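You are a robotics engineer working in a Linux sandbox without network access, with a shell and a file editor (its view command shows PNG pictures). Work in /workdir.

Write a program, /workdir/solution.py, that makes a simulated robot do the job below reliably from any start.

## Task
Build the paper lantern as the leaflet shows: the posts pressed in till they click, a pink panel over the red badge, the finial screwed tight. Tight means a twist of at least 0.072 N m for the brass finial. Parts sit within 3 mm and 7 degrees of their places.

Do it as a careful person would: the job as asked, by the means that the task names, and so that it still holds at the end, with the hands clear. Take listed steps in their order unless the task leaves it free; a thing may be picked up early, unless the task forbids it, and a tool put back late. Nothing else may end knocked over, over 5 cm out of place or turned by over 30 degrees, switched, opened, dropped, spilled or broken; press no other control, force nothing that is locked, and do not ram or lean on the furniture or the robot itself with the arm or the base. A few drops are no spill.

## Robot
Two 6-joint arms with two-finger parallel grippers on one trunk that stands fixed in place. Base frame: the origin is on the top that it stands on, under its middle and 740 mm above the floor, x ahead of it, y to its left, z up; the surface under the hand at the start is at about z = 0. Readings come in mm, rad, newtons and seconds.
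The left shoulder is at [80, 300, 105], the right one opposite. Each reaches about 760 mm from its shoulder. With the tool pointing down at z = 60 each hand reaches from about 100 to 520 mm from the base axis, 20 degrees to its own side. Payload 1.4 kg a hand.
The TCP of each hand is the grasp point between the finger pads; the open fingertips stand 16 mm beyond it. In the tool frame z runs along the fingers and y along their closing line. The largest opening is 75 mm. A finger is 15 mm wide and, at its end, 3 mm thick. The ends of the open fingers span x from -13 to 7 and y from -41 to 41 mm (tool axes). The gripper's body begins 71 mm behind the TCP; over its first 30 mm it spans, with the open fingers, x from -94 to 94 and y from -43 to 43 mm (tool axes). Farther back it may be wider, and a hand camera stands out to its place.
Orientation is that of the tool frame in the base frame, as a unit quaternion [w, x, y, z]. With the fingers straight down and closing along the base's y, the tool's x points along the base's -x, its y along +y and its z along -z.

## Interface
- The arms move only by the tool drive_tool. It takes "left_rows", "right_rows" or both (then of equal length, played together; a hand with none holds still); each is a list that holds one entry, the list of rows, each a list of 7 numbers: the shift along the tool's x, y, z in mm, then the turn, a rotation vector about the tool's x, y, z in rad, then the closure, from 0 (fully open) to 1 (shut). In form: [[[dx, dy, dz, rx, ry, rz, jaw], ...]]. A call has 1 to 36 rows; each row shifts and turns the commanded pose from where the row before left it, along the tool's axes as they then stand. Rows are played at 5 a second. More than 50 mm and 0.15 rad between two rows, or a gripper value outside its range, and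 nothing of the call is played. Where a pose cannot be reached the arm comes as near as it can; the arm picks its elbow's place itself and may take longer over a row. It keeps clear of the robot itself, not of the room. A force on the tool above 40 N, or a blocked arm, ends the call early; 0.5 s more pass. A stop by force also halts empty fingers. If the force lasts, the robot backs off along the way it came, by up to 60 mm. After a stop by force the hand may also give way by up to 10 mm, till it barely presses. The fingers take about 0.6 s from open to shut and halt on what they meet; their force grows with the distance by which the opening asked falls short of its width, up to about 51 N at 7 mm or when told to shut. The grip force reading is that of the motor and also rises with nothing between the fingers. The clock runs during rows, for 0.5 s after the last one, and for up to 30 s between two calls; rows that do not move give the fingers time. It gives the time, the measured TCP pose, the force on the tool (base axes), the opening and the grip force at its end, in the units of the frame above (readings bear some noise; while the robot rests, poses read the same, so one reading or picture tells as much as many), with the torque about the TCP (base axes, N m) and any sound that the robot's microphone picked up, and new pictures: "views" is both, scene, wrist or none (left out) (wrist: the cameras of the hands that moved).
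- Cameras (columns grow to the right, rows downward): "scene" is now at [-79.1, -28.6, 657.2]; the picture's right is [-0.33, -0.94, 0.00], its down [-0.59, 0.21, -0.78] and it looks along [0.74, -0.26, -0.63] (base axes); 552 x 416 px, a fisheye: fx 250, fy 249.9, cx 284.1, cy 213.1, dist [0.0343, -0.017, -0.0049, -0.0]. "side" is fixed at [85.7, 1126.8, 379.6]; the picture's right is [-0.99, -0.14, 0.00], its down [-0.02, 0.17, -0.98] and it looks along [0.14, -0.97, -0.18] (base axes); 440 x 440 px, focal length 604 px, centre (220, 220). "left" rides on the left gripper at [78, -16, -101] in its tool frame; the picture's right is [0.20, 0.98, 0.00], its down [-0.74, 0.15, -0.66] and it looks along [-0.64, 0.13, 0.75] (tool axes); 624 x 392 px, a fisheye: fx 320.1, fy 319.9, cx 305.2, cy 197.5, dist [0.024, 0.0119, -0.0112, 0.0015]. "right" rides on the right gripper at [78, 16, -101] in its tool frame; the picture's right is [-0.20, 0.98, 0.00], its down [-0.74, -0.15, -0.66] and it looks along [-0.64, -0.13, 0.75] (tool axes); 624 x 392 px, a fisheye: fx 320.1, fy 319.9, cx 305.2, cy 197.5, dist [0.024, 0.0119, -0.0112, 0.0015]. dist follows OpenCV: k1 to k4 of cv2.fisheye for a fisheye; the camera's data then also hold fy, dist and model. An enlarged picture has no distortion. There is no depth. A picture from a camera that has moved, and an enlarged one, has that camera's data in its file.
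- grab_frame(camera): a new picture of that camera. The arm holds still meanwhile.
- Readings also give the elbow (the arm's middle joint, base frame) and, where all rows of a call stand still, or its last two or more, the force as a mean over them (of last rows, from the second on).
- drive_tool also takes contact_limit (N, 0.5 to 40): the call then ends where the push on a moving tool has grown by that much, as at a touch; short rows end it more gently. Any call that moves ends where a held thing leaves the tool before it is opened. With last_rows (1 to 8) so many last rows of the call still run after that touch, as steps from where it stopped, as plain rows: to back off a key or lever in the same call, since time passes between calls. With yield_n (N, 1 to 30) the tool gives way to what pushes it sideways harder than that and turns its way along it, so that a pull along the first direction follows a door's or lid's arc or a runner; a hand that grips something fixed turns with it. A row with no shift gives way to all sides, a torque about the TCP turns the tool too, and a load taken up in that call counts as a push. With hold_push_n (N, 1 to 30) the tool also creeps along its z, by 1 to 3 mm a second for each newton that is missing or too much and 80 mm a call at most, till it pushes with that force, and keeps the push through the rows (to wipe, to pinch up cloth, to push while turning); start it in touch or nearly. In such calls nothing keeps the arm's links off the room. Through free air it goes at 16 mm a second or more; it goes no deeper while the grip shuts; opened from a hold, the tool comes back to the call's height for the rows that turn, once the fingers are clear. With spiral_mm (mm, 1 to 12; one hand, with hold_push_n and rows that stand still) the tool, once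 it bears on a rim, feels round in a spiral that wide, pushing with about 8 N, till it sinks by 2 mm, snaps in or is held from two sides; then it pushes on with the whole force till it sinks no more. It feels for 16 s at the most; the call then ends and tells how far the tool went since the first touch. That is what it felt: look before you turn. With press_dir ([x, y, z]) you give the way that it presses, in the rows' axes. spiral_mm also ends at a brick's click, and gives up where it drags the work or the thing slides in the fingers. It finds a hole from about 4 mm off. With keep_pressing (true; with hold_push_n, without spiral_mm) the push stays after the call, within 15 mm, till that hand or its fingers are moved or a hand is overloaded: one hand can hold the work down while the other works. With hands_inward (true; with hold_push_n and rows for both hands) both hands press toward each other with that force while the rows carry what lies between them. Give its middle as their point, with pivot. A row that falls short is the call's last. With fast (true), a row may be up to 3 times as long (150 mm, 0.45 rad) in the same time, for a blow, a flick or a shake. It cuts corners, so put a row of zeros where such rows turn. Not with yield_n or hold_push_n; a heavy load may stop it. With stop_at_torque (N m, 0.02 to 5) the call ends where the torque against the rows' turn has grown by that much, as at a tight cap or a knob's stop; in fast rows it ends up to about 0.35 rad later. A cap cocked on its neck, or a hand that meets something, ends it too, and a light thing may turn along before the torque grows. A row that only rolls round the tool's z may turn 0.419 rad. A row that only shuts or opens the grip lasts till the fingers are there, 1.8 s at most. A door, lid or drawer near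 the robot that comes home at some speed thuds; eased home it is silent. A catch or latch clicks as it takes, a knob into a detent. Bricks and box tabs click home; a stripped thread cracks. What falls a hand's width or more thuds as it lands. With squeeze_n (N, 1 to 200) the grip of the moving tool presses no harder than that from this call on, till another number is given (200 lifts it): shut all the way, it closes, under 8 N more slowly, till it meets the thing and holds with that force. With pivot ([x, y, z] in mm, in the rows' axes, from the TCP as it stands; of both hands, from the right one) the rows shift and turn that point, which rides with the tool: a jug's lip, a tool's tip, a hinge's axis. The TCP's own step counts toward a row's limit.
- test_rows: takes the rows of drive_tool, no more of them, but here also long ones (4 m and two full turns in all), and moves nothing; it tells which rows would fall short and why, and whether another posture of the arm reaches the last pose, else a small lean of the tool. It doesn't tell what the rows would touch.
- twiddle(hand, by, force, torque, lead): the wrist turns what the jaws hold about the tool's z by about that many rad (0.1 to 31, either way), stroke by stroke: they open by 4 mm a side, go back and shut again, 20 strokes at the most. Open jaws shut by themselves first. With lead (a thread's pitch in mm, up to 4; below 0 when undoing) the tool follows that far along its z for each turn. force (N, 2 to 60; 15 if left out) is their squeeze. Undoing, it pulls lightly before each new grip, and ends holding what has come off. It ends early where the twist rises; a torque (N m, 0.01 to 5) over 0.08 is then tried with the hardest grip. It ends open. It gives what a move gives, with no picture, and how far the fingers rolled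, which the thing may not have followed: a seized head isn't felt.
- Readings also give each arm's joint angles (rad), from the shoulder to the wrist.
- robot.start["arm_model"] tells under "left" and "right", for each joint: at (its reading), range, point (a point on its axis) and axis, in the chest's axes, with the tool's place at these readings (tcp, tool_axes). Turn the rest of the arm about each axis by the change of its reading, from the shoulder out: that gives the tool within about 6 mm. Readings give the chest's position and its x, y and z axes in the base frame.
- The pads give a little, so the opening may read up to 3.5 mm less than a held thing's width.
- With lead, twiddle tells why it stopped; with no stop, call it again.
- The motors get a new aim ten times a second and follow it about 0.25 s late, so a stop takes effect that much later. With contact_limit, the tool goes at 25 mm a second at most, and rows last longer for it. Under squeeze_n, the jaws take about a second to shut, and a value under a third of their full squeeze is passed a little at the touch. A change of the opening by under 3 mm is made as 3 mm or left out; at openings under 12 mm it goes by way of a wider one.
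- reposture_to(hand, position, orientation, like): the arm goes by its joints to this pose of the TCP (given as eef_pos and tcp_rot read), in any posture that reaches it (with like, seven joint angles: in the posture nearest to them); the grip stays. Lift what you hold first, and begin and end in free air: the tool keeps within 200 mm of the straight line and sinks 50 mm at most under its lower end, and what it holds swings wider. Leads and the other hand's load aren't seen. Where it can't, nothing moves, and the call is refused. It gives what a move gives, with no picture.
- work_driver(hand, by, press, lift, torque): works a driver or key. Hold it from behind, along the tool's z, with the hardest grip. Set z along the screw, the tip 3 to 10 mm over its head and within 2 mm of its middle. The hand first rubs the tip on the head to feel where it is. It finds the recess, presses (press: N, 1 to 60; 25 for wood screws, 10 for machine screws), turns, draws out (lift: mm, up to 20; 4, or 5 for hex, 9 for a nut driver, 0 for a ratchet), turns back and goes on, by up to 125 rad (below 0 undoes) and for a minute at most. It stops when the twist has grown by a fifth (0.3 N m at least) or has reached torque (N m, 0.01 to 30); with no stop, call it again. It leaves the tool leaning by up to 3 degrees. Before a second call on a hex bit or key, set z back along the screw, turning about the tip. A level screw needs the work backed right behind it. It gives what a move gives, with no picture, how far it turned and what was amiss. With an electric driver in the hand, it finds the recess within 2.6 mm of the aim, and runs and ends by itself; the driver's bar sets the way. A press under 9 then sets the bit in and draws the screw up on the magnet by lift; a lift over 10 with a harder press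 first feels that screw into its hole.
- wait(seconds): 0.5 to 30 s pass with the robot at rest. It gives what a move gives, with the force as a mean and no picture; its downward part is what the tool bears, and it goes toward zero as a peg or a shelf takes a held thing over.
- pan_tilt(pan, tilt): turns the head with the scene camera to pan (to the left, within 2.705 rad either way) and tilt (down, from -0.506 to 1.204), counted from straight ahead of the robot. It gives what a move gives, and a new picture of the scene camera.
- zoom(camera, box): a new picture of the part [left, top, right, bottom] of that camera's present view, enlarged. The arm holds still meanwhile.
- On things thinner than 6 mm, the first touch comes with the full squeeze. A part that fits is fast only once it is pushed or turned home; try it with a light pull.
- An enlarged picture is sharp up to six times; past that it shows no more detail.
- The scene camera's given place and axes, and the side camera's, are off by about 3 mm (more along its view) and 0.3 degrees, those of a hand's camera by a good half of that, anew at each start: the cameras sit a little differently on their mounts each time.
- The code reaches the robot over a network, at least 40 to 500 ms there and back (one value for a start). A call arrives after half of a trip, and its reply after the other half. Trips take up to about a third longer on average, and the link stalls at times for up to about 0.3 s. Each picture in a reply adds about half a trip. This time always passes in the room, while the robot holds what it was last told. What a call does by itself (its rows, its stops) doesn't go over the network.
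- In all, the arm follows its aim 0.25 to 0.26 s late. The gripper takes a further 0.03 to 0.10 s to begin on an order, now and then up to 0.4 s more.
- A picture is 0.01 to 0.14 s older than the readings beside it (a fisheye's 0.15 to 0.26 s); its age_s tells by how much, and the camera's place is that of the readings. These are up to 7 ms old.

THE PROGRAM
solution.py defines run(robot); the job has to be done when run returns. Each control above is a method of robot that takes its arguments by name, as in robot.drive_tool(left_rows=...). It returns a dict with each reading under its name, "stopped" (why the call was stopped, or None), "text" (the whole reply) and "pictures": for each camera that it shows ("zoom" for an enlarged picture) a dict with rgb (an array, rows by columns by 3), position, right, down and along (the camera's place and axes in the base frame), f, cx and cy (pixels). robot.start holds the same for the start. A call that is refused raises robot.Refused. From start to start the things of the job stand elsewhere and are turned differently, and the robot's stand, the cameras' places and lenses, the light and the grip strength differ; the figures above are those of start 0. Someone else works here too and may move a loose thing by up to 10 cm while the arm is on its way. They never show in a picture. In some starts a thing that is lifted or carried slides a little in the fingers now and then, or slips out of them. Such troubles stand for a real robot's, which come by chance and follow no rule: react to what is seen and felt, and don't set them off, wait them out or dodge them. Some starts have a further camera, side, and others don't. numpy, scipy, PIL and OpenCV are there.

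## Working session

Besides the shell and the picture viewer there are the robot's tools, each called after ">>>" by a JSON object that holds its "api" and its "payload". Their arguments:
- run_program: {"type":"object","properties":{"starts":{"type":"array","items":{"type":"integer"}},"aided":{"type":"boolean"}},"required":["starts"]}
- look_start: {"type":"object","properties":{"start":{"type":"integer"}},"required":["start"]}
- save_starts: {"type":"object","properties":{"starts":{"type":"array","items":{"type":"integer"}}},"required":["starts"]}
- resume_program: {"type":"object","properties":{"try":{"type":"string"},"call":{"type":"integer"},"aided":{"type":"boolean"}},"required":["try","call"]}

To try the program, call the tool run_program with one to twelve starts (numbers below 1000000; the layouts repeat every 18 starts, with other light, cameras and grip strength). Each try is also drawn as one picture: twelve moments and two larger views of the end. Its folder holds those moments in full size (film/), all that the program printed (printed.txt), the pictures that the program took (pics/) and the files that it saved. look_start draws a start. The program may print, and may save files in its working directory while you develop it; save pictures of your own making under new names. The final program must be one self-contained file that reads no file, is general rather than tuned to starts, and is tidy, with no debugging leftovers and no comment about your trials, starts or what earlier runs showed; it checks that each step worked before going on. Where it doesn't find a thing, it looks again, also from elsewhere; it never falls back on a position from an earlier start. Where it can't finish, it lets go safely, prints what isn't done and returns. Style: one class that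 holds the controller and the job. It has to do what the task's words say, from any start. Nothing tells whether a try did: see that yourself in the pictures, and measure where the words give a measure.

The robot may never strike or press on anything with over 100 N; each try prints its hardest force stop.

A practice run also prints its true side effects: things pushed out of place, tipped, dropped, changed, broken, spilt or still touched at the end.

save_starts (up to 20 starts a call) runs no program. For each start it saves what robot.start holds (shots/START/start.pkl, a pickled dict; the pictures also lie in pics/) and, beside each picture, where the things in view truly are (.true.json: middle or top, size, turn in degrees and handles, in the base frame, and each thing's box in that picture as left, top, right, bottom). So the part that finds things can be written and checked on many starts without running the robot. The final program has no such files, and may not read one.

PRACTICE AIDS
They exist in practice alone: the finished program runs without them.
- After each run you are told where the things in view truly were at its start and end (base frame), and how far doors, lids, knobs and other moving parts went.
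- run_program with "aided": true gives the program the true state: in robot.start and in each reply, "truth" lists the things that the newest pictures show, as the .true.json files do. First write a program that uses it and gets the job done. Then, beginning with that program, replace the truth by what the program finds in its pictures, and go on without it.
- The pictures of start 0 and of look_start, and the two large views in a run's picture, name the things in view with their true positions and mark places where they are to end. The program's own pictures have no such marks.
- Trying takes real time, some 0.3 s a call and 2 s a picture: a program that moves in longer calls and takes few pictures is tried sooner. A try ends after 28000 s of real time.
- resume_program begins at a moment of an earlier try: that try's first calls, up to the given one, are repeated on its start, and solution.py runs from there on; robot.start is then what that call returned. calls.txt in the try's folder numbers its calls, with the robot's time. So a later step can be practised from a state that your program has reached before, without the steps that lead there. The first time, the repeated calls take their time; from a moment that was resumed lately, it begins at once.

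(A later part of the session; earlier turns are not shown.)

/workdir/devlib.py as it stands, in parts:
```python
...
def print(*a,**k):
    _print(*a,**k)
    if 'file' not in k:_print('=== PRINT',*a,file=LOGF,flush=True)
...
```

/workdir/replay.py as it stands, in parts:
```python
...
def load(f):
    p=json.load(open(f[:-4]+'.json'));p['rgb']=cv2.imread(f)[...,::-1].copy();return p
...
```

>>> {"api": "run_program", "payload": {"starts": [2028,2029,2030,2031,2032,2033,2037,2039,2042,2043,2060,2061], "aided": false}}

```text
start 2028: the program ran to its end; ended at 1067 s after 546 calls; force stops 0; side effects: none; picture: runs/042_start2028/film.png
truly, at the start (base frame, mm): lantern base middle [263.0, -133.0, 13.0], turned -101.0 degrees; lantern panel middle [214.0, 198.0, 63.0], turned -94.0 degrees; lantern panel middle [354.0, 188.0, 63.0], turned -94.0 degrees; lantern panel middle [284.0, 193.0, 63.0], turned -94.0 degrees; lantern panel middle [423.0, 183.0, 63.0], turned -94.0 degrees; battery tea light middle [384.0, -492.0, 32.0], turned 84.0 degrees; top frame middle [187.0, -453.0, 37.0], turned -70.0 degrees; lantern roof middle [430.0, -355.0, 34.0], turned -90.0 degrees; lantern post middle [204.0, 86.0, 77.0], turned -94.0 degrees; lantern post middle [274.0, 81.0, 77.0], turned -94.0 degrees; lantern post middle [344.0, 76.0, 77.0], turned -94.0 degrees; lantern post middle [413.0, 71.0, 77.0], turned -94.0 degrees; brass finial middle [335.0, -590.0, 12.0], turned 16.0 degrees; roof board middle [355.0, -400.0, 4.0], turned -90.0 degrees; tea towel middle [326.0, 417.0, 21.0], its own corners [[207.0, 488.0, 7.0], [207.0, 332.0, 19.0], [443.0, 346.0, 7.0], [443.0, 487.0, 7.0]], 32% lying open; linen tray middle [325.0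, 415.0, 20.0], turned -90.0 degrees
truly, at the end (base frame, mm): lantern base middle [261.0, -131.0, 13.0], turned -116.0 degrees; lantern panel middle [301.0, -149.0, 81.0], turned -115.0 degrees; lantern panel middle [280.0, -92.0, 81.0], turned 154.0 degrees; lantern panel middle [222.0, -113.0, 81.0], turned -116.0 degrees; lantern panel middle [243.0, -170.0, 81.0], turned 155.0 degrees; battery tea light middle [260.0, -132.0, 38.0], turned 134.0 degrees; top frame middle [261.0, -131.0, 169.0], turned 63.0 degrees; lantern roof middle [261.0, -130.0, 167.0], turned -26.0 degrees; lantern post middle [319.0, -111.0, 81.0], turned -116.0 degrees; lantern post middle [204.0, -151.0, 81.0], turned -116.0 degrees; lantern post middle [281.0, -189.0, 81.0], turned 154.0 degrees; lantern post middle [241.0, -74.0, 81.0], turned 154.0 degrees; brass finial middle [261.0, -131.0, 207.0], turned 176.0 degrees
The lantern is built.

start 2029: the program ran to its end; ended at 942 s after 514 calls; force stops 0; side effects: none; picture: runs/042_start2029/film.png
truly, at the start (base frame, mm): lantern base middle [315.0, -158.0, 13.0], turned -98.0 degrees; lantern panel middle [212.0, 115.0, 63.0], turned -80.0 degrees; lantern panel middle [350.0, 138.0, 63.0], turned -80.0 degrees; lantern panel middle [281.0, 127.0, 63.0], turned -80.0 degrees; lantern panel middle [419.0, 150.0, 63.0], turned -80.0 degrees; battery tea light middle [367.0, -588.0, 27.0], turned 118.0 degrees; top frame middle [232.0, -421.0, 39.0], turned 178.0 degrees; lantern roof middle [430.0, -405.0, 34.0], turned -90.0 degrees; lantern post middle [229.0, 4.0, 77.0], turned -80.0 degrees; lantern post middle [298.0, 16.0, 77.0], turned -80.0 degrees; lantern post middle [367.0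, 28.0, 77.0], turned -80.0 degrees; lantern post middle [436.0, 39.0, 77.0], turned -80.0 degrees; brass finial middle [123.0, -528.0, 12.0], turned -34.0 degrees; tea towel middle [326.0, 367.0, 21.0], its own corners [[207.0, 438.0, 7.0], [207.0, 282.0, 19.0], [443.0, 296.0, 7.0], [443.0, 437.0, 7.0]], 32% lying open; linen tray middle [325.0, 365.0, 20.0], turned -90.0 degrees; roof board middle [355.0, -450.0, 4.0], turned -90.0 degrees
truly, at the end (base frame, mm): lantern base middle [315.0, -158.0, 13.0], turned -98.0 degrees; lantern panel middle [358.0, -164.0, 81.0], turned -98.0 degrees; lantern panel middle [322.0, -116.0, 81.0], turned 172.0 degrees; lantern panel middle [273.0, -153.0, 81.0], turned -98.0 degrees; lantern panel middle [310.0, -201.0, 81.0], turned 172.0 degrees; battery tea light middle [315.0, -158.0, 38.0], turned -160.0 degrees; top frame middle [315.0, -158.0, 169.0], turned -99.0 degrees; lantern roof middle [316.0, -159.0, 167.0], turned -99.0 degrees; lantern post middle [364.0, -121.0, 81.0], turned 172.0 degrees; lantern post middle [279.0, -110.0, 81.0], turned -8.0 degrees; lantern post middle [267.0, -195.0, 81.0], turned -98.0 degrees; lantern post middle [352.0, -206.0, 81.0], turned -98.0 degrees; brass finial middle [315.0, -158.0, 207.0], turned -166.0 degrees
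The lantern is built.

start 2030: the program ran to its end; ended at 1160 s after 561 calls; force stops 0; side effects: none; picture: runs/042_start2030/film.png
truly, at the start (base frame, mm): lantern base middle [318.0, -149.0, 13.0], turned -108.0 degrees; lantern panel middle [232.0, 151.0, 63.0], turned -93.0 degrees; lantern panel middle [372.0, 144.0, 63.0], turned -93.0 degrees; lantern panel middle [302.0, 147.0, 63.0], turned -93.0 degrees; lantern panel middle [442.0, 140.0, 63.0], turned -93.0 degrees; battery tea light middle [342.0, -651.0, 24.0], turned -30.0 degrees; top frame middle [179.0, -476.0, 37.0], turned 161.0 degrees; lantern roof middle [399.0, -467.0, 34.0], turned 86.0 degrees; lantern post middle [225.0, 39.0, 77.0], turned -93.0 degrees; lantern post middle [295.0, 36.0, 77.0], turned -93.0 degrees; lantern post middle [365.0, 32.0, 77.0], turned -93.0 degrees; lantern post middle [435.0, 29.0, 77.0], turned -93.0 degrees; brass finial middle [261.0, -631.0, 12.0], turned -162.0 degrees; tea towel middle [326.0, 367.0, 21.0], its own corners [[207.0, 438.0, 7.0], [207.0, 282.0, 19.0], [443.0, 296.0, 7.0], [443.0, 437.0, 7.0]], 32% lying open; linen tray middle [325.0, 365.0, 20.0], turned -90.0 degrees; roof board middle [355.0, -450.0, 4.0], turned -90.0 degrees
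truly, at the end (base frame, mm): lantern base middle [317.0, -149.0, 13.0], turned -109.0 degrees; lantern panel middle [358.0, -164.0, 81.0], turned -109.0 degrees; lantern panel middle [332.0, -108.0, 81.0], turned 161.0 degrees; lantern panel middle [278.0, -135.0, 81.0], turned -109.0 degrees; lantern panel middle [303.0, -189.0, 81.0], turned 161.0 degrees; battery tea light middle [317.0, -149.0, 38.0], turned 40.0 degrees; top frame middle [318.0, -149.0, 169.0], turned -110.0 degrees; lantern roof middle [318.0, -150.0, 167.0], turned 160.0 degrees; lantern post middle [373.0, -123.0, 81.0], turned -109.0 degrees; lantern post middle [263.0, -176.0, 81.0], turned -109.0 degrees; lantern post middle [344.0, -204.0, 81.0], turned 161.0 degrees; lantern post middle [292.0, -94.0, 81.0], turned -110.0 degrees; brass finial middle [318.0, -149.0, 207.0], turned 151.0 degrees
The lantern is built.

start 2031: the program ran to its end; ended at 1212 s after 590 calls; force stops 0; side effects: none; picture: runs/042_start2031/film.png
truly, at the start (base frame, mm): lantern base middle [303.0, -81.0, 13.0], turned -65.0 degrees; lantern panel middle [233.0, 200.0, 63.0], turned -92.0 degrees; lantern panel middle [373.0, 196.0, 63.0], turned -92.0 degrees; lantern panel middle [303.0, 198.0, 63.0], turned -92.0 degrees; lantern panel middle [443.0, 194.0, 63.0], turned -92.0 degrees; battery tea light middle [188.0, -472.0, 28.0], turned -19.0 degrees; top frame middle [192.0, -339.0, 38.0], turned 127.0 degrees; lantern roof middle [360.0, -375.0, 34.0], turned -66.0 degrees; lantern post middle [228.0, 88.0, 77.0], turned -92.0 degrees; lantern post middle [298.0, 86.0, 77.0], turned -92.0 degrees; lantern post middle [368.0, 84.0, 77.0], turned -92.0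 degrees; lantern post middle [438.0, 82.0, 77.0], turned -92.0 degrees; brass finial middle [450.0, -498.0, 20.0], turned 148.0 degrees; roof board middle [355.0, -400.0, 4.0], turned -90.0 degrees; tea towel middle [326.0, 417.0, 21.0], its own corners [[207.0, 488.0, 7.0], [207.0, 332.0, 19.0], [443.0, 346.0, 7.0], [443.0, 487.0, 7.0]], 32% lying open; linen tray middle [325.0, 415.0, 20.0], turned -90.0 degrees
truly, at the end (base frame, mm): lantern base middle [303.0, -81.0, 13.0], turned -66.0 degrees; lantern panel middle [264.0, -99.0, 81.0], turned -66.0 degrees; lantern panel middle [285.0, -41.0, 81.0], turned -155.0 degrees; lantern panel middle [342.0, -63.0, 81.0], turned -66.0 degrees; lantern panel middle [322.0, -120.0, 81.0], turned -156.0 degrees; battery tea light middle [304.0, -80.0, 38.0], turned 96.0 degrees; top frame middle [304.0, -80.0, 169.0], turned 113.0 degrees; lantern roof middle [305.0, -81.0, 167.0], turned -66.0 degrees; lantern post middle [325.0, -23.0, 81.0], turned -155.0 degrees; lantern post middle [361.0, -102.0, 81.0], turned -156.0 degrees; lantern post middle [282.0, -137.0, 81.0], turned -156.0 degrees; lantern post middle [247.0, -59.0, 81.0], turned -156.0 degrees; brass finial middle [304.0, -80.0, 207.0], turned -92.0 degrees; roof board middle [355.0, -400.0, 4.0], turned -90.0 degrees; tea towel middle [326.0, 417.0, 21.0], its own corners [[207.0, 488.0, 7.0], [207.0, 332.0, 19.0], [443.0, 346.0, 7.0], [443.0, 487.0, 7.0]], 32% lying open; linen tray middle [325.0, 415.0, 20.0], turned -90.0 degrees
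The lantern is built.

start 2032: the program ran to its end; ended at 1252 s after 570 calls; force stops 0; side effects: none; picture: runs/042_start2032/film.png
truly, at the start (base frame, mm): lantern base middle [279.0, -136.0, 13.0], turned -121.0 degrees; lantern panel middle [236.0, 178.0, 63.0], turned -105.0 degrees; lantern panel middle [371.0, 142.0, 63.0], turned -105.0 degrees; lantern panel middle [304.0, 160.0, 63.0], turned -105.0 degrees; lantern panel middle [439.0, 123.0, 63.0], turned -105.0 degrees; battery tea light middle [472.0, -490.0, 32.0], turned 178.0 degrees; top frame middle [272.0, -355.0, 39.0], turned -90.0 degrees; lantern roof middle [430.0, -355.0, 34.0], turned -90.0 degrees; lantern post middle [205.0, 70.0, 77.0], turned -105.0 degrees; lantern post middle [273.0, 52.0, 77.0], turned -105.0 degrees; lantern post middle [340.0, 34.0, 77.0], turned -105.0 degrees; lantern post middle [408.0, 16.0, 77.0], turned -105.0 degrees; brass finial middle [265.0, -571.0, 12.0], turned -2.0 degrees; roof board middle [355.0, -400.0, 4.0], turned -90.0 degrees; tea towel middle [326.0, 417.0, 21.0], its own corners [[207.0, 488.0, 7.0], [207.0, 332.0, 19.0], [443.0, 346.0, 7.0], [443.0, 487.0, 7.0]], 32% lying open; linen tray middle [325.0, 415.0, 20.0], turned -90.0 degrees
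truly, at the end (base frame, mm): lantern base middle [279.0, -136.0, 13.0], turned -122.0 degrees; lantern panel middle [316.0, -160.0, 81.0], turned -122.0 degrees; lantern panel middle [257.0, -173.0, 81.0], turned -32.0 degrees; lantern panel middle [243.0, -113.0, 81.0], turned -122.0 degrees; lantern panel middle [302.0, -100.0, 81.0], turned -32.0 degrees; top frame middle [279.0, -136.0, 169.0], turned -123.0 degrees; lantern roof middle [279.0, -137.0, 167.0], turned -33.0 degrees; lantern post middle [338.0, -122.0, 81.0], turned -122.0 degrees; lantern post middle [293.0, -196.0, 81.0], turned -121.0 degrees; lantern post middle [220.0, -150.0, 81.0], turned -122.0 degrees; lantern post middle [265.0, -77.0, 81.0], turned -122.0 degrees; brass finial middle [279.0, -136.0, 207.0], turned -141.0 degrees; post board middle [325.0, 112.0, 13.0], turned -105.0 degrees; roof board middle [355.0, -400.0, 4.0], turned -90.0 degrees; teapot lid middle [646.0, 347.0, 129.0], turned -70.0 degrees; mug middle [670.0, 170.0, 48.0], turned -120.0 degrees
The lantern is built.

start 2033: the program ran to its end; ended at 1043 s after 533 calls; force stops 0; side effects: none; picture: runs/042_start2033/film.png
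truly, at the start (base frame, mm): lantern base middle [269.0, -60.0, 13.0], turned -128.0 degrees; lantern panel middle [231.0, 204.0, 63.0], turned -90.0 degrees; lantern panel middle [371.0, 203.0, 63.0], turned -90.0 degrees; lantern panel middle [301.0, 203.0, 63.0], turned -90.0 degrees; lantern panel middle [441.0, 203.0, 63.0], turned -90.0 degrees; battery tea light middle [402.0, -486.0, 28.0], turned -16.0 degrees; top frame middle [246.0, -298.0, 39.0], turned -17.0 degrees; lantern roof middle [416.0, -371.0, 34.0], turned -175.0 degrees; lantern post middle [229.0, 92.0, 77.0], turned -90.0 degrees; lantern post middle [299.0, 91.0, 77.0], turned -90.0 degrees; lantern post middle [369.0, 91.0, 77.0], turned -90.0 degrees; lantern post middle [439.0, 91.0, 77.0], turned -90.0 degrees; brass finial middle [204.0, -425.0, 14.0], turned -156.0 degrees; roof board middle [355.0, -350.0, 4.0], turned -90.0 degrees; post board middle [334.0, 163.0, 13.0], turned -90.0 degrees; tea towel middle [326.0, 467.0, 21.0], its own corners [[207.0, 538.0, 7.0], [207.0, 382.0, 19.0], [443.0, 396.0, 7.0], [443.0, 537.0, 7.0]], 32% lying open
truly, at the end (base frame, mm): lantern base middle [269.0, -61.0, 13.0], turned -130.0 degrees; lantern panel middle [302.0, -88.0, 81.0], turned -130.0 degrees; lantern panel middle [241.0, -93.0, 81.0], turned -40.0 degrees; lantern panel middle [236.0, -34.0, 81.0], turned -130.0 degrees; lantern panel middle [296.0, -27.0, 81.0], turned -40.0 degrees; battery tea light middle [269.0, -60.0, 38.0], turned 78.0 degrees; top frame middle [269.0, -61.0, 169.0], turned 49.0 degrees; lantern roof middle [270.0, -61.0, 167.0], turned -131.0 degrees; lantern post middle [329.0, -56.0, 81.0], turned -130.0 degrees; lantern post middle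 [274.0, -121.0, 81.0], turned -130.0 degrees; lantern post middle [208.0, -66.0, 81.0], turned -130.0 degrees; lantern post middle [264.0, 0.0, 81.0], turned -130.0 degrees; brass finial middle [269.0, -61.0, 207.0], turned 178.0 degrees; roof board middle [355.0, -350.0, 4.0], turned -90.0 degrees; post board middle [334.0, 163.0, 13.0], turned -90.0 degrees; teapot lid middle [646.0, 397.0, 129.0], turned -70.0 degrees
The lantern is built.

start 2037: the simulator could not run this start; take another

start 2039: the program ran to its end; ended at 1162 s after 554 calls; force stops 0; side effects: none; picture: runs/042_start2039/film.png
truly, at the start (base frame, mm): lantern base middle [317.0, 249.0, 13.0], turned -88.0 degrees; lantern panel middle [240.0, 504.0, 63.0], turned -89.0 degrees; lantern panel middle [380.0, 507.0, 63.0], turned -89.0 degrees; lantern panel middle [310.0, 506.0, 63.0], turned -89.0 degrees; lantern panel middle [450.0, 508.0, 63.0], turned -89.0 degrees; battery tea light middle [461.0, -183.0, 28.0], turned -59.0 degrees; top frame middle [170.0, -24.0, 36.0], turned -93.0 degrees; lantern roof middle [346.0, 1.0, 34.0], turned 157.0 degrees; lantern post middle [241.0, 392.0, 77.0], turned -89.0 degrees; lantern post middle [311.0, 393.0, 77.0], turned -89.0 degrees; lantern post middle [381.0, 395.0, 77.0], turned -89.0 degrees; lantern post middle [451.0, 396.0, 77.0], turned -89.0 degrees; brass finial middle [492.0, -121.0, 20.0], turned -132.0 degrees; tea towel middle [326.0, 767.0, 21.0], its own corners [[207.0, 838.0, 7.0], [207.0, 682.0, 19.0], [443.0, 696.0, 7.0], [443.0, 837.0, 7.0]], 32% lying open; linen tray middle [325.0, 765.0, 20.0], turned -90.0 degrees; lid middle [630.0, -290.0, 88.0], turned -86.0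 degrees
truly, at the end (base frame, mm): lantern base middle [317.0, 249.0, 13.0], turned -88.0 degrees; lantern panel middle [274.0, 246.0, 81.0], turned 92.0 degrees; lantern panel middle [318.0, 206.0, 81.0], turned -178.0 degrees; lantern panel middle [360.0, 250.0, 81.0], turned 92.0 degrees; lantern panel middle [315.0, 291.0, 81.0], turned -178.0 degrees; battery tea light middle [316.0, 248.0, 38.0], turned 0.0 degrees; top frame middle [317.0, 249.0, 169.0], turned 91.0 degrees; lantern roof middle [318.0, 248.0, 167.0], turned -179.0 degrees; lantern post middle [358.0, 293.0, 81.0], turned -88.0 degrees; lantern post middle [362.0, 207.0, 81.0], turned -88.0 degrees; lantern post middle [276.0, 204.0, 81.0], turned -88.0 degrees; lantern post middle [272.0, 290.0, 81.0], turned -88.0 degrees; brass finial middle [317.0, 249.0, 207.0], turned 170.0 degrees; lid middle [630.0, -290.0, 88.0], turned -86.0 degrees; biscuit tin middle [630.0, -290.0, 43.0], turned -86.0 degrees; roof board middle [355.0, -50.0, 4.0], turned -90.0 degrees
The lantern is built.

start 2042: the program ran to its end; ended at 1137 s after 527 calls; force stops 0; side effects: none; picture: runs/042_start2042/film.png
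truly, at the start (base frame, mm): lantern base middle [313.0, 245.0, 13.0], turned -62.0 degrees; lantern panel middle [237.0, 507.0, 63.0], turned -84.0 degrees; lantern panel middle [376.0, 521.0, 63.0], turned -84.0 degrees; lantern panel middle [307.0, 514.0, 63.0], turned -84.0 degrees; lantern panel middle [446.0, 527.0, 63.0], turned -85.0 degrees; battery tea light middle [345.0, -254.0, 24.0], turned -9.0 degrees; top frame middle [159.0, -10.0, 36.0], turned -68.0 degrees; lantern roof middle [460.0, -99.0, 34.0], turned 90.0 degrees; lantern post middle [246.0, 395.0, 77.0], turned -84.0 degrees; lantern post middle [316.0, 402.0, 77.0], turned -85.0 degrees; lantern post middle [385.0, 409.0, 77.0], turned -84.0 degrees; lantern post middle [455.0, 416.0, 77.0], turned -84.0 degrees; brass finial middle [362.0, -160.0, 20.0], turned -3.0 degrees; tea towel middle [326.0, 767.0, 21.0], its own corners [[207.0, 838.0, 7.0], [207.0, 682.0, 19.0], [443.0, 696.0, 7.0], [443.0, 837.0, 7.0]], 32% lying open; linen tray middle [325.0, 765.0, 20.0], turned -90.0 degrees; lid middle [630.0, -290.0, 88.0], turned -86.0 degrees
truly, at the end (base frame, mm): lantern base middle [313.0, 245.0, 13.0], turned -63.0 degrees; lantern panel middle [351.0, 264.0, 81.0], turned 117.0 degrees; lantern panel middle [332.0, 206.0, 81.0], turned -153.0 degrees; lantern panel middle [275.0, 226.0, 81.0], turned 117.0 degrees; lantern panel middle [294.0, 284.0, 81.0], turned -153.0 degrees; battery tea light middle [313.0, 245.0, 38.0], turned 33.0 degrees; top frame middle [313.0, 245.0, 169.0], turned 116.0 degrees; lantern roof middle [314.0, 245.0, 167.0], turned 116.0 degrees; lantern post middle [371.0, 226.0, 81.0], turned -63.0 degrees; lantern post middle [294.0, 188.0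, 81.0], turned -153.0 degrees; lantern post middle [256.0, 264.0, 81.0], turned -63.0 degrees; lantern post middle [332.0, 303.0, 81.0], turned -63.0 degrees; brass finial middle [313.0, 245.0, 207.0], turned -147.0 degrees; roof board middle [355.0, -50.0, 4.0], turned -90.0 degrees; lid middle [630.0, -290.0, 88.0], turned -86.0 degrees; biscuit tin middle [630.0, -290.0, 43.0], turned -86.0 degrees
The lantern is built.

start 2043: the program ran to its end; ended at 1028 s after 550 calls; force stops 0; side effects: none; picture: runs/042_start2043/film.png
truly, at the start (base frame, mm): lantern base middle [289.0, 228.0, 13.0], turned -109.0 degrees; lantern panel middle [226.0, 521.0, 63.0], turned -88.0 degrees; lantern panel middle [366.0, 525.0, 63.0], turned -88.0 degrees; lantern panel middle [296.0, 523.0, 63.0], turned -88.0 degrees; lantern panel middle [436.0, 527.0, 63.0], turned -88.0 degrees; battery tea light middle [393.0, -152.0, 32.0], turned -55.0 degrees; top frame middle [272.0, -5.0, 39.0], turned -90.0 degrees; lantern roof middle [430.0, -5.0, 34.0], turned -90.0 degrees; lantern post middle [228.0, 409.0, 77.0], turned -88.0 degrees; lantern post middle [298.0, 411.0, 77.0], turned -88.0 degrees; lantern post middle [368.0, 413.0, 77.0], turned -88.0 degrees; lantern post middle [438.0, 415.0, 77.0], turned -88.0 degrees; brass finial middle [347.0, -228.0, 12.0], turned 21.0 degrees; tea towel middle [326.0, 767.0, 21.0], its own corners [[207.0, 838.0, 7.0], [207.0, 682.0, 19.0], [443.0, 696.0, 7.0], [443.0, 837.0, 7.0]], 32% lying open; linen tray middle [325.0, 765.0, 20.0], turned -90.0 degrees; lid middle [630.0, -290.0, 88.0], turned -86.0 degrees
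truly, at the end (base frame, mm): lantern base middle [315.0, 244.0, 13.0], turned -132.0 degrees; lantern panel middle [283.0, 272.0, 81.0], turned -132.0 degrees; lantern panel middle [343.0, 275.0, 81.0], turned 138.0 degrees; lantern panel middle [347.0, 215.0, 81.0], turned -132.0 degrees; lantern panel middle [286.0, 211.0, 81.0], turned 138.0 degrees; battery tea light middle [314.0, 243.0, 38.0], turned -20.0 degrees; top frame middle [315.0, 243.0, 169.0], turned -133.0 degrees; lantern roof middle [315.0, 244.0, 167.0], turned -132.0 degrees; lantern post middle [319.0, 183.0, 81.0], turned -132.0 degrees; lantern post middle [376.0, 247.0, 81.0], turned -132.0 degrees; lantern post middle [312.0, 304.0, 81.0], turned -132.0 degrees; lantern post middle [254.0, 240.0, 81.0], turned -132.0 degrees; brass finial middle [315.0, 243.0, 207.0], turned -110.0 degrees; roof board middle [355.0, -50.0, 4.0], turned -90.0 degrees; lid middle [630.0, -290.0, 88.0], turned -86.0 degrees; biscuit tin middle [630.0, -290.0, 43.0], turned -86.0 degrees
the finial has slipped from the fingers
The lantern is built.

start 2060: the program ran to its end; ended at 1024 s after 511 calls; force stops 0; side effects: none; picture: runs/042_start2060/film.png
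truly, at the start (base frame, mm): lantern base middle [313.0, 245.0, 13.0], turned -62.0 degrees; lantern panel middle [237.0, 507.0, 63.0], turned -84.0 degrees; lantern panel middle [376.0, 521.0, 63.0], turned -84.0 degrees; lantern panel middle [307.0, 514.0, 63.0], turned -84.0 degrees; lantern panel middle [446.0, 527.0, 63.0], turned -85.0 degrees; battery tea light middle [345.0, -254.0, 24.0], turned -9.0 degrees; top frame middle [159.0, -10.0, 36.0], turned -68.0 degrees; lantern roof middle [460.0, -99.0, 34.0], turned 90.0 degrees; lantern post middle [246.0, 395.0, 77.0], turned -84.0 degrees; lantern post middle [316.0, 402.0, 77.0], turned -85.0 degrees; lantern post middle [385.0, 409.0, 77.0], turned -84.0 degrees; lantern post middle [455.0, 416.0, 77.0], turned -84.0 degrees; brass finial middle [362.0, -160.0, 20.0], turned -3.0 degrees; tea towel middle [326.0, 767.0, 21.0], its own corners [[207.0, 838.0, 7.0], [207.0, 682.0, 19.0], [443.0, 696.0, 7.0], [443.0, 837.0, 7.0]], 32% lying open; linen tray middle [325.0, 765.0, 20.0], turned -90.0 degrees; lid middle [630.0, -290.0, 88.0], turned -86.0 degrees
truly, at the end (base frame, mm): lantern base middle [313.0, 245.0, 13.0], turned -63.0 degrees; lantern panel middle [352.0, 265.0, 81.0], turned 117.0 degrees; lantern panel middle [333.0, 207.0, 81.0], turned -153.0 degrees; lantern panel middle [276.0, 226.0, 81.0], turned 117.0 degrees; lantern panel middle [294.0, 284.0, 81.0], turned -152.0 degrees; battery tea light middle [315.0, 245.0, 38.0], turned 33.0 degrees; top frame middle [313.0, 245.0, 169.0], turned 116.0 degrees; lantern roof middle [314.0, 245.0, 167.0], turned 115.0 degrees; lantern post middle [371.0, 227.0, 81.0], turned -63.0 degrees; lantern post middle [295.0, 187.0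, 81.0], turned -153.0 degrees; lantern post middle [256.0, 264.0, 81.0], turned -63.0 degrees; lantern post middle [332.0, 303.0, 81.0], turned -63.0 degrees; brass finial middle [313.0, 245.0, 207.0], turned -136.0 degrees; roof board middle [355.0, -50.0, 4.0], turned -90.0 degrees; lid middle [630.0, -290.0, 88.0], turned -86.0 degrees; biscuit tin middle [630.0, -290.0, 43.0], turned -86.0 degrees
The lantern is built.

start 2061: the program ran to its end; ended at 1208 s after 578 calls; force stops 0; side effects: none; picture: runs/042_start2061/film.png
truly, at the start (base frame, mm): lantern base middle [289.0, 228.0, 13.0], turned -109.0 degrees; lantern panel middle [226.0, 521.0, 63.0], turned -88.0 degrees; lantern panel middle [366.0, 525.0, 63.0], turned -88.0 degrees; lantern panel middle [296.0, 523.0, 63.0], turned -88.0 degrees; lantern panel middle [436.0, 527.0, 63.0], turned -88.0 degrees; battery tea light middle [393.0, -152.0, 32.0], turned -55.0 degrees; top frame middle [272.0, -5.0, 39.0], turned -90.0 degrees; lantern roof middle [430.0, -5.0, 34.0], turned -90.0 degrees; lantern post middle [228.0, 409.0, 77.0], turned -88.0 degrees; lantern post middle [298.0, 411.0, 77.0], turned -88.0 degrees; lantern post middle [368.0, 413.0, 77.0], turned -88.0 degrees; lantern post middle [438.0, 415.0, 77.0], turned -88.0 degrees; brass finial middle [347.0, -228.0, 12.0], turned 21.0 degrees; tea towel middle [326.0, 767.0, 21.0], its own corners [[207.0, 838.0, 7.0], [207.0, 682.0, 19.0], [443.0, 696.0, 7.0], [443.0, 837.0, 7.0]], 32% lying open; linen tray middle [325.0, 765.0, 20.0], turned -90.0 degrees; lid middle [630.0, -290.0, 88.0], turned -86.0 degrees
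truly, at the end (base frame, mm): lantern base middle [313.0, 245.0, 13.0], turned -128.0 degrees; lantern panel middle [279.0, 271.0, 81.0], turned -128.0 degrees; lantern panel middle [339.0, 279.0, 81.0], turned 142.0 degrees; lantern panel middle [347.0, 219.0, 81.0], turned -128.0 degrees; lantern panel middle [286.0, 211.0, 81.0], turned 142.0 degrees; battery tea light middle [312.0, 245.0, 38.0], turned -17.0 degrees; top frame middle [313.0, 245.0, 169.0], turned -129.0 degrees; lantern roof middle [313.0, 244.0, 167.0], turned -129.0 degrees; lantern post middle [321.0, 185.0, 81.0], turned -128.0 degrees; lantern post middle [374.0, 253.0, 81.0], turned -128.0 degrees; lantern post middle [306.0, 305.0, 81.0], turned -128.0 degrees; lantern post middle [253.0, 237.0, 81.0], turned -128.0 degrees; brass finial middle [313.0, 245.0, 207.0], turned -126.0 degrees; roof board middle [355.0, -50.0, 4.0], turned -90.0 degrees; lid middle [630.0, -290.0, 88.0], turned -86.0 degrees; biscuit tin middle [630.0, -290.0, 43.0], turned -86.0 degrees
The lantern is built.
```

```bash
cd /workdir; cmp solution.py runs/042_start2061/solution.py && cmp solution.py runs/041_start2016/solution.py && echo same-file; python - <<'E'
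import glob,cv2,json,numpy as np
def zooms(d):
    fs=sorted(glob.glob(d+'/pics/*_zoom.png'),key=lambda f:int(f.split('/')[-1].split('_')[0]))
    return [f for f in fs if json.load(open(f[:-4]+'.json'))['position'][2]>550]
def tile(f,t):
    im=cv2.resize(cv2.imread(f),(380,380));cv2.putText(im,t,(5,20),0,.7,(0,255,255),2);return im
def save(ims,n,out):
    while len(ims)%n:ims.append(ims[0]*0)
    cv2.imwrite(out,np.vstack([np.hstack(ims[i:i+n]) for i in range(0,len(ims),n)]))
save([tile(zooms(d)[-1],d[-4:]) for d in sorted(glob.glob('runs/042_*')) if zooms(d)],4,'tmp/m.png')
ims=[]
for d in('runs/041_start2017','runs/041_start2027','runs/042_start2032'):
    z=zooms(d);ims+=[tile(z[int(len(z)*s)],d[-4:]) for s in(.42,.52,.6,.68)]
save(ims,4,'tmp/m2.png')
E
```

```text
same-file
```

View /workdir/tmp/m.png

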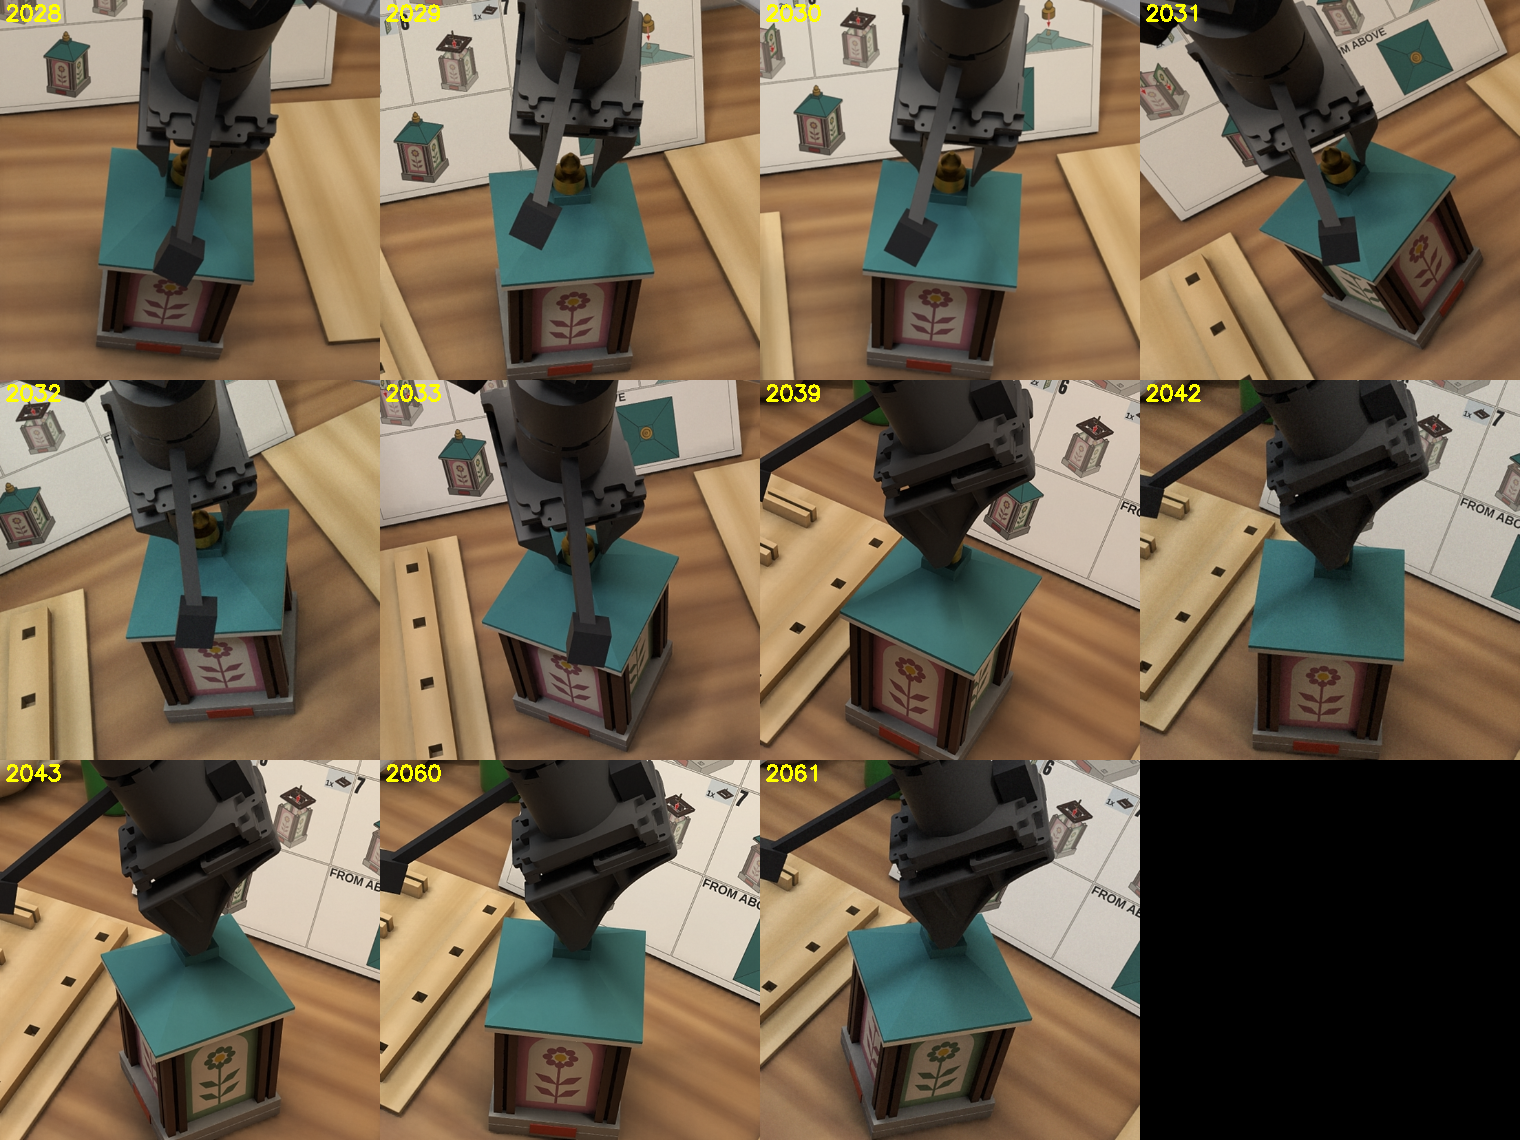

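View /workdir/tmp/m2.png

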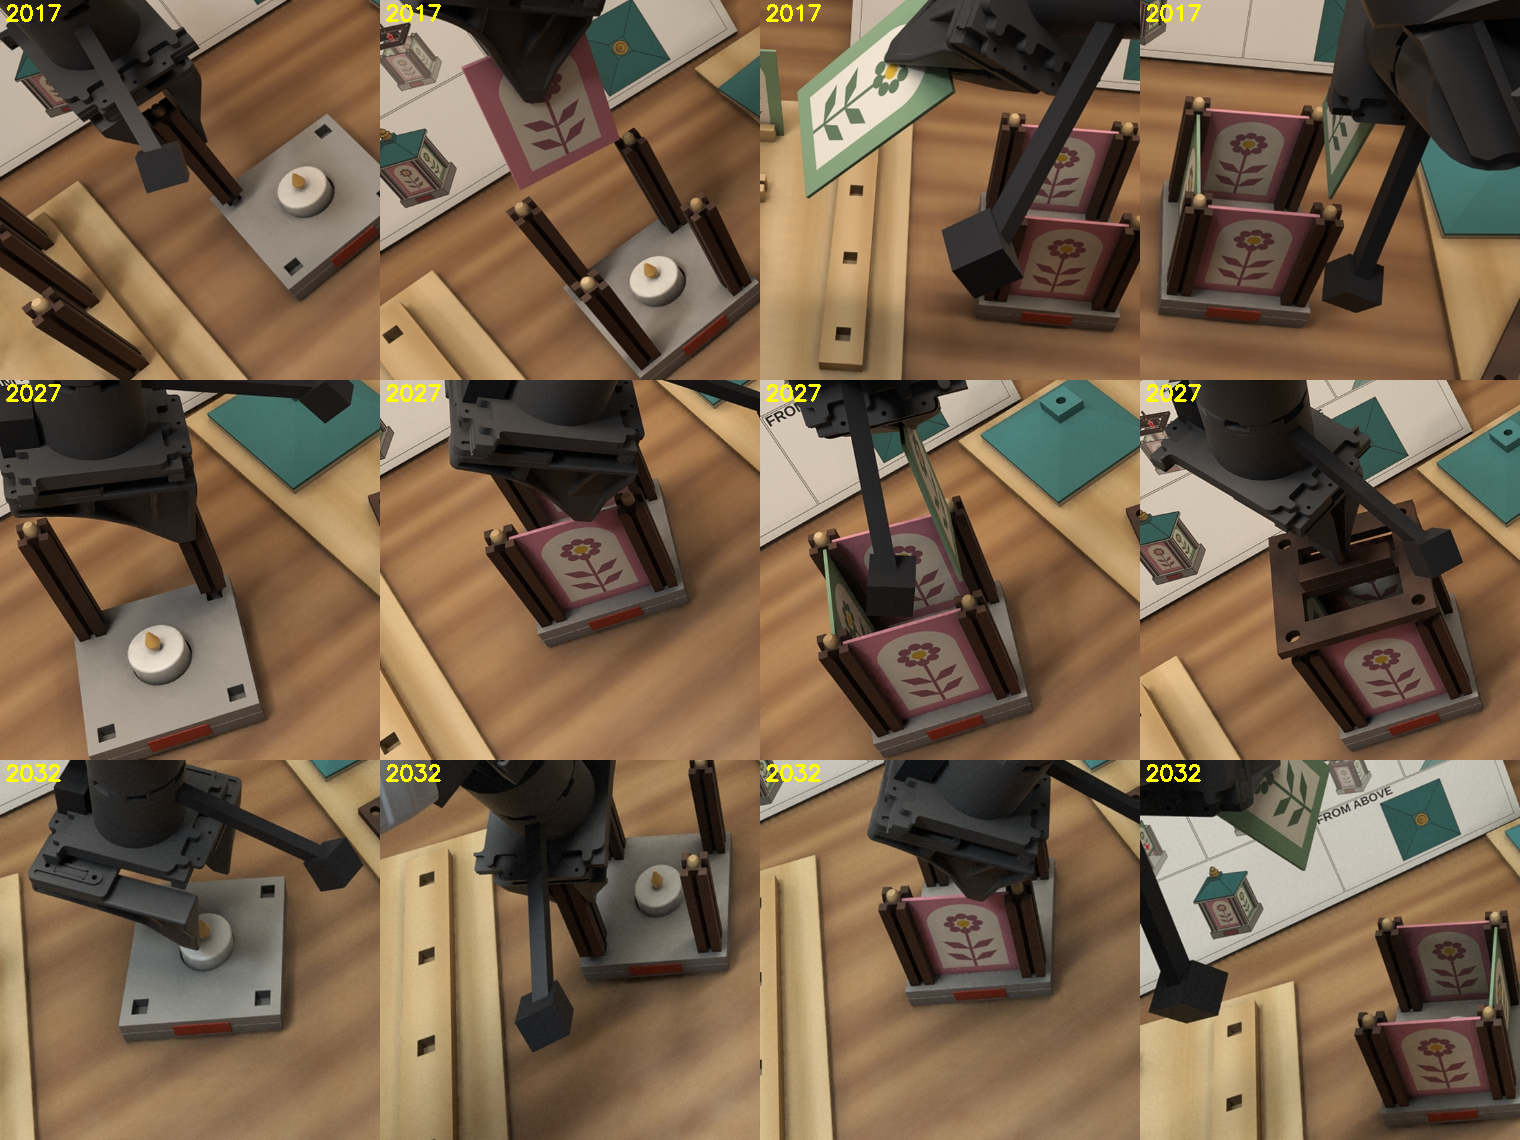

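```bash
cd /workdir && cmp solution.py old/solution_041.py && echo identical && python3 -c "import ast;t=ast.parse(open('solution.py').read());print([n.name for n in t.body if isinstance(n,(ast.ClassDef,ast.FunctionDef))])" && wc -l solution.py && grep -nE "\bopen\(|pickle|truth|imwrite|np\.load|np\.save" solution.py | head
```

```text
identical
['pose', 'spin', 'turns', 'raised', 'inv', 'apply', 'nudge', 'gap', 'adjoint', 'between', 'length', 'unit', 'heading', 'lean', 'wrap', 'tool_turn', 'links', 'tool_at', 'joints_for', 'joint_room', 'joint_twists', 'weight_torques', 'finger_outline', 'hand_balls', 'body_balls', 'distance_to_block', 'box', 'ring', 'square', 'lathe', 'fourfold', 'make_shape', 'joined', 'block', 'ground', 'fill_with_balls', 'make_kinds', 'looks', 'holding', 'camera_pose', 'project', 'in_picture', 'behind_shape', 'behind_balls', 'outline', 'smoothed', 'edge_offsets', 'pixel_slopes', 'best_shift', 'slide_onto_edges', 'fit_from', 'fit_outline', 'tints_of', 'tinted', 'hole_shows', 'suited', 'Setback', 'LanternBuilder', 'run']
2349 solution.py
```

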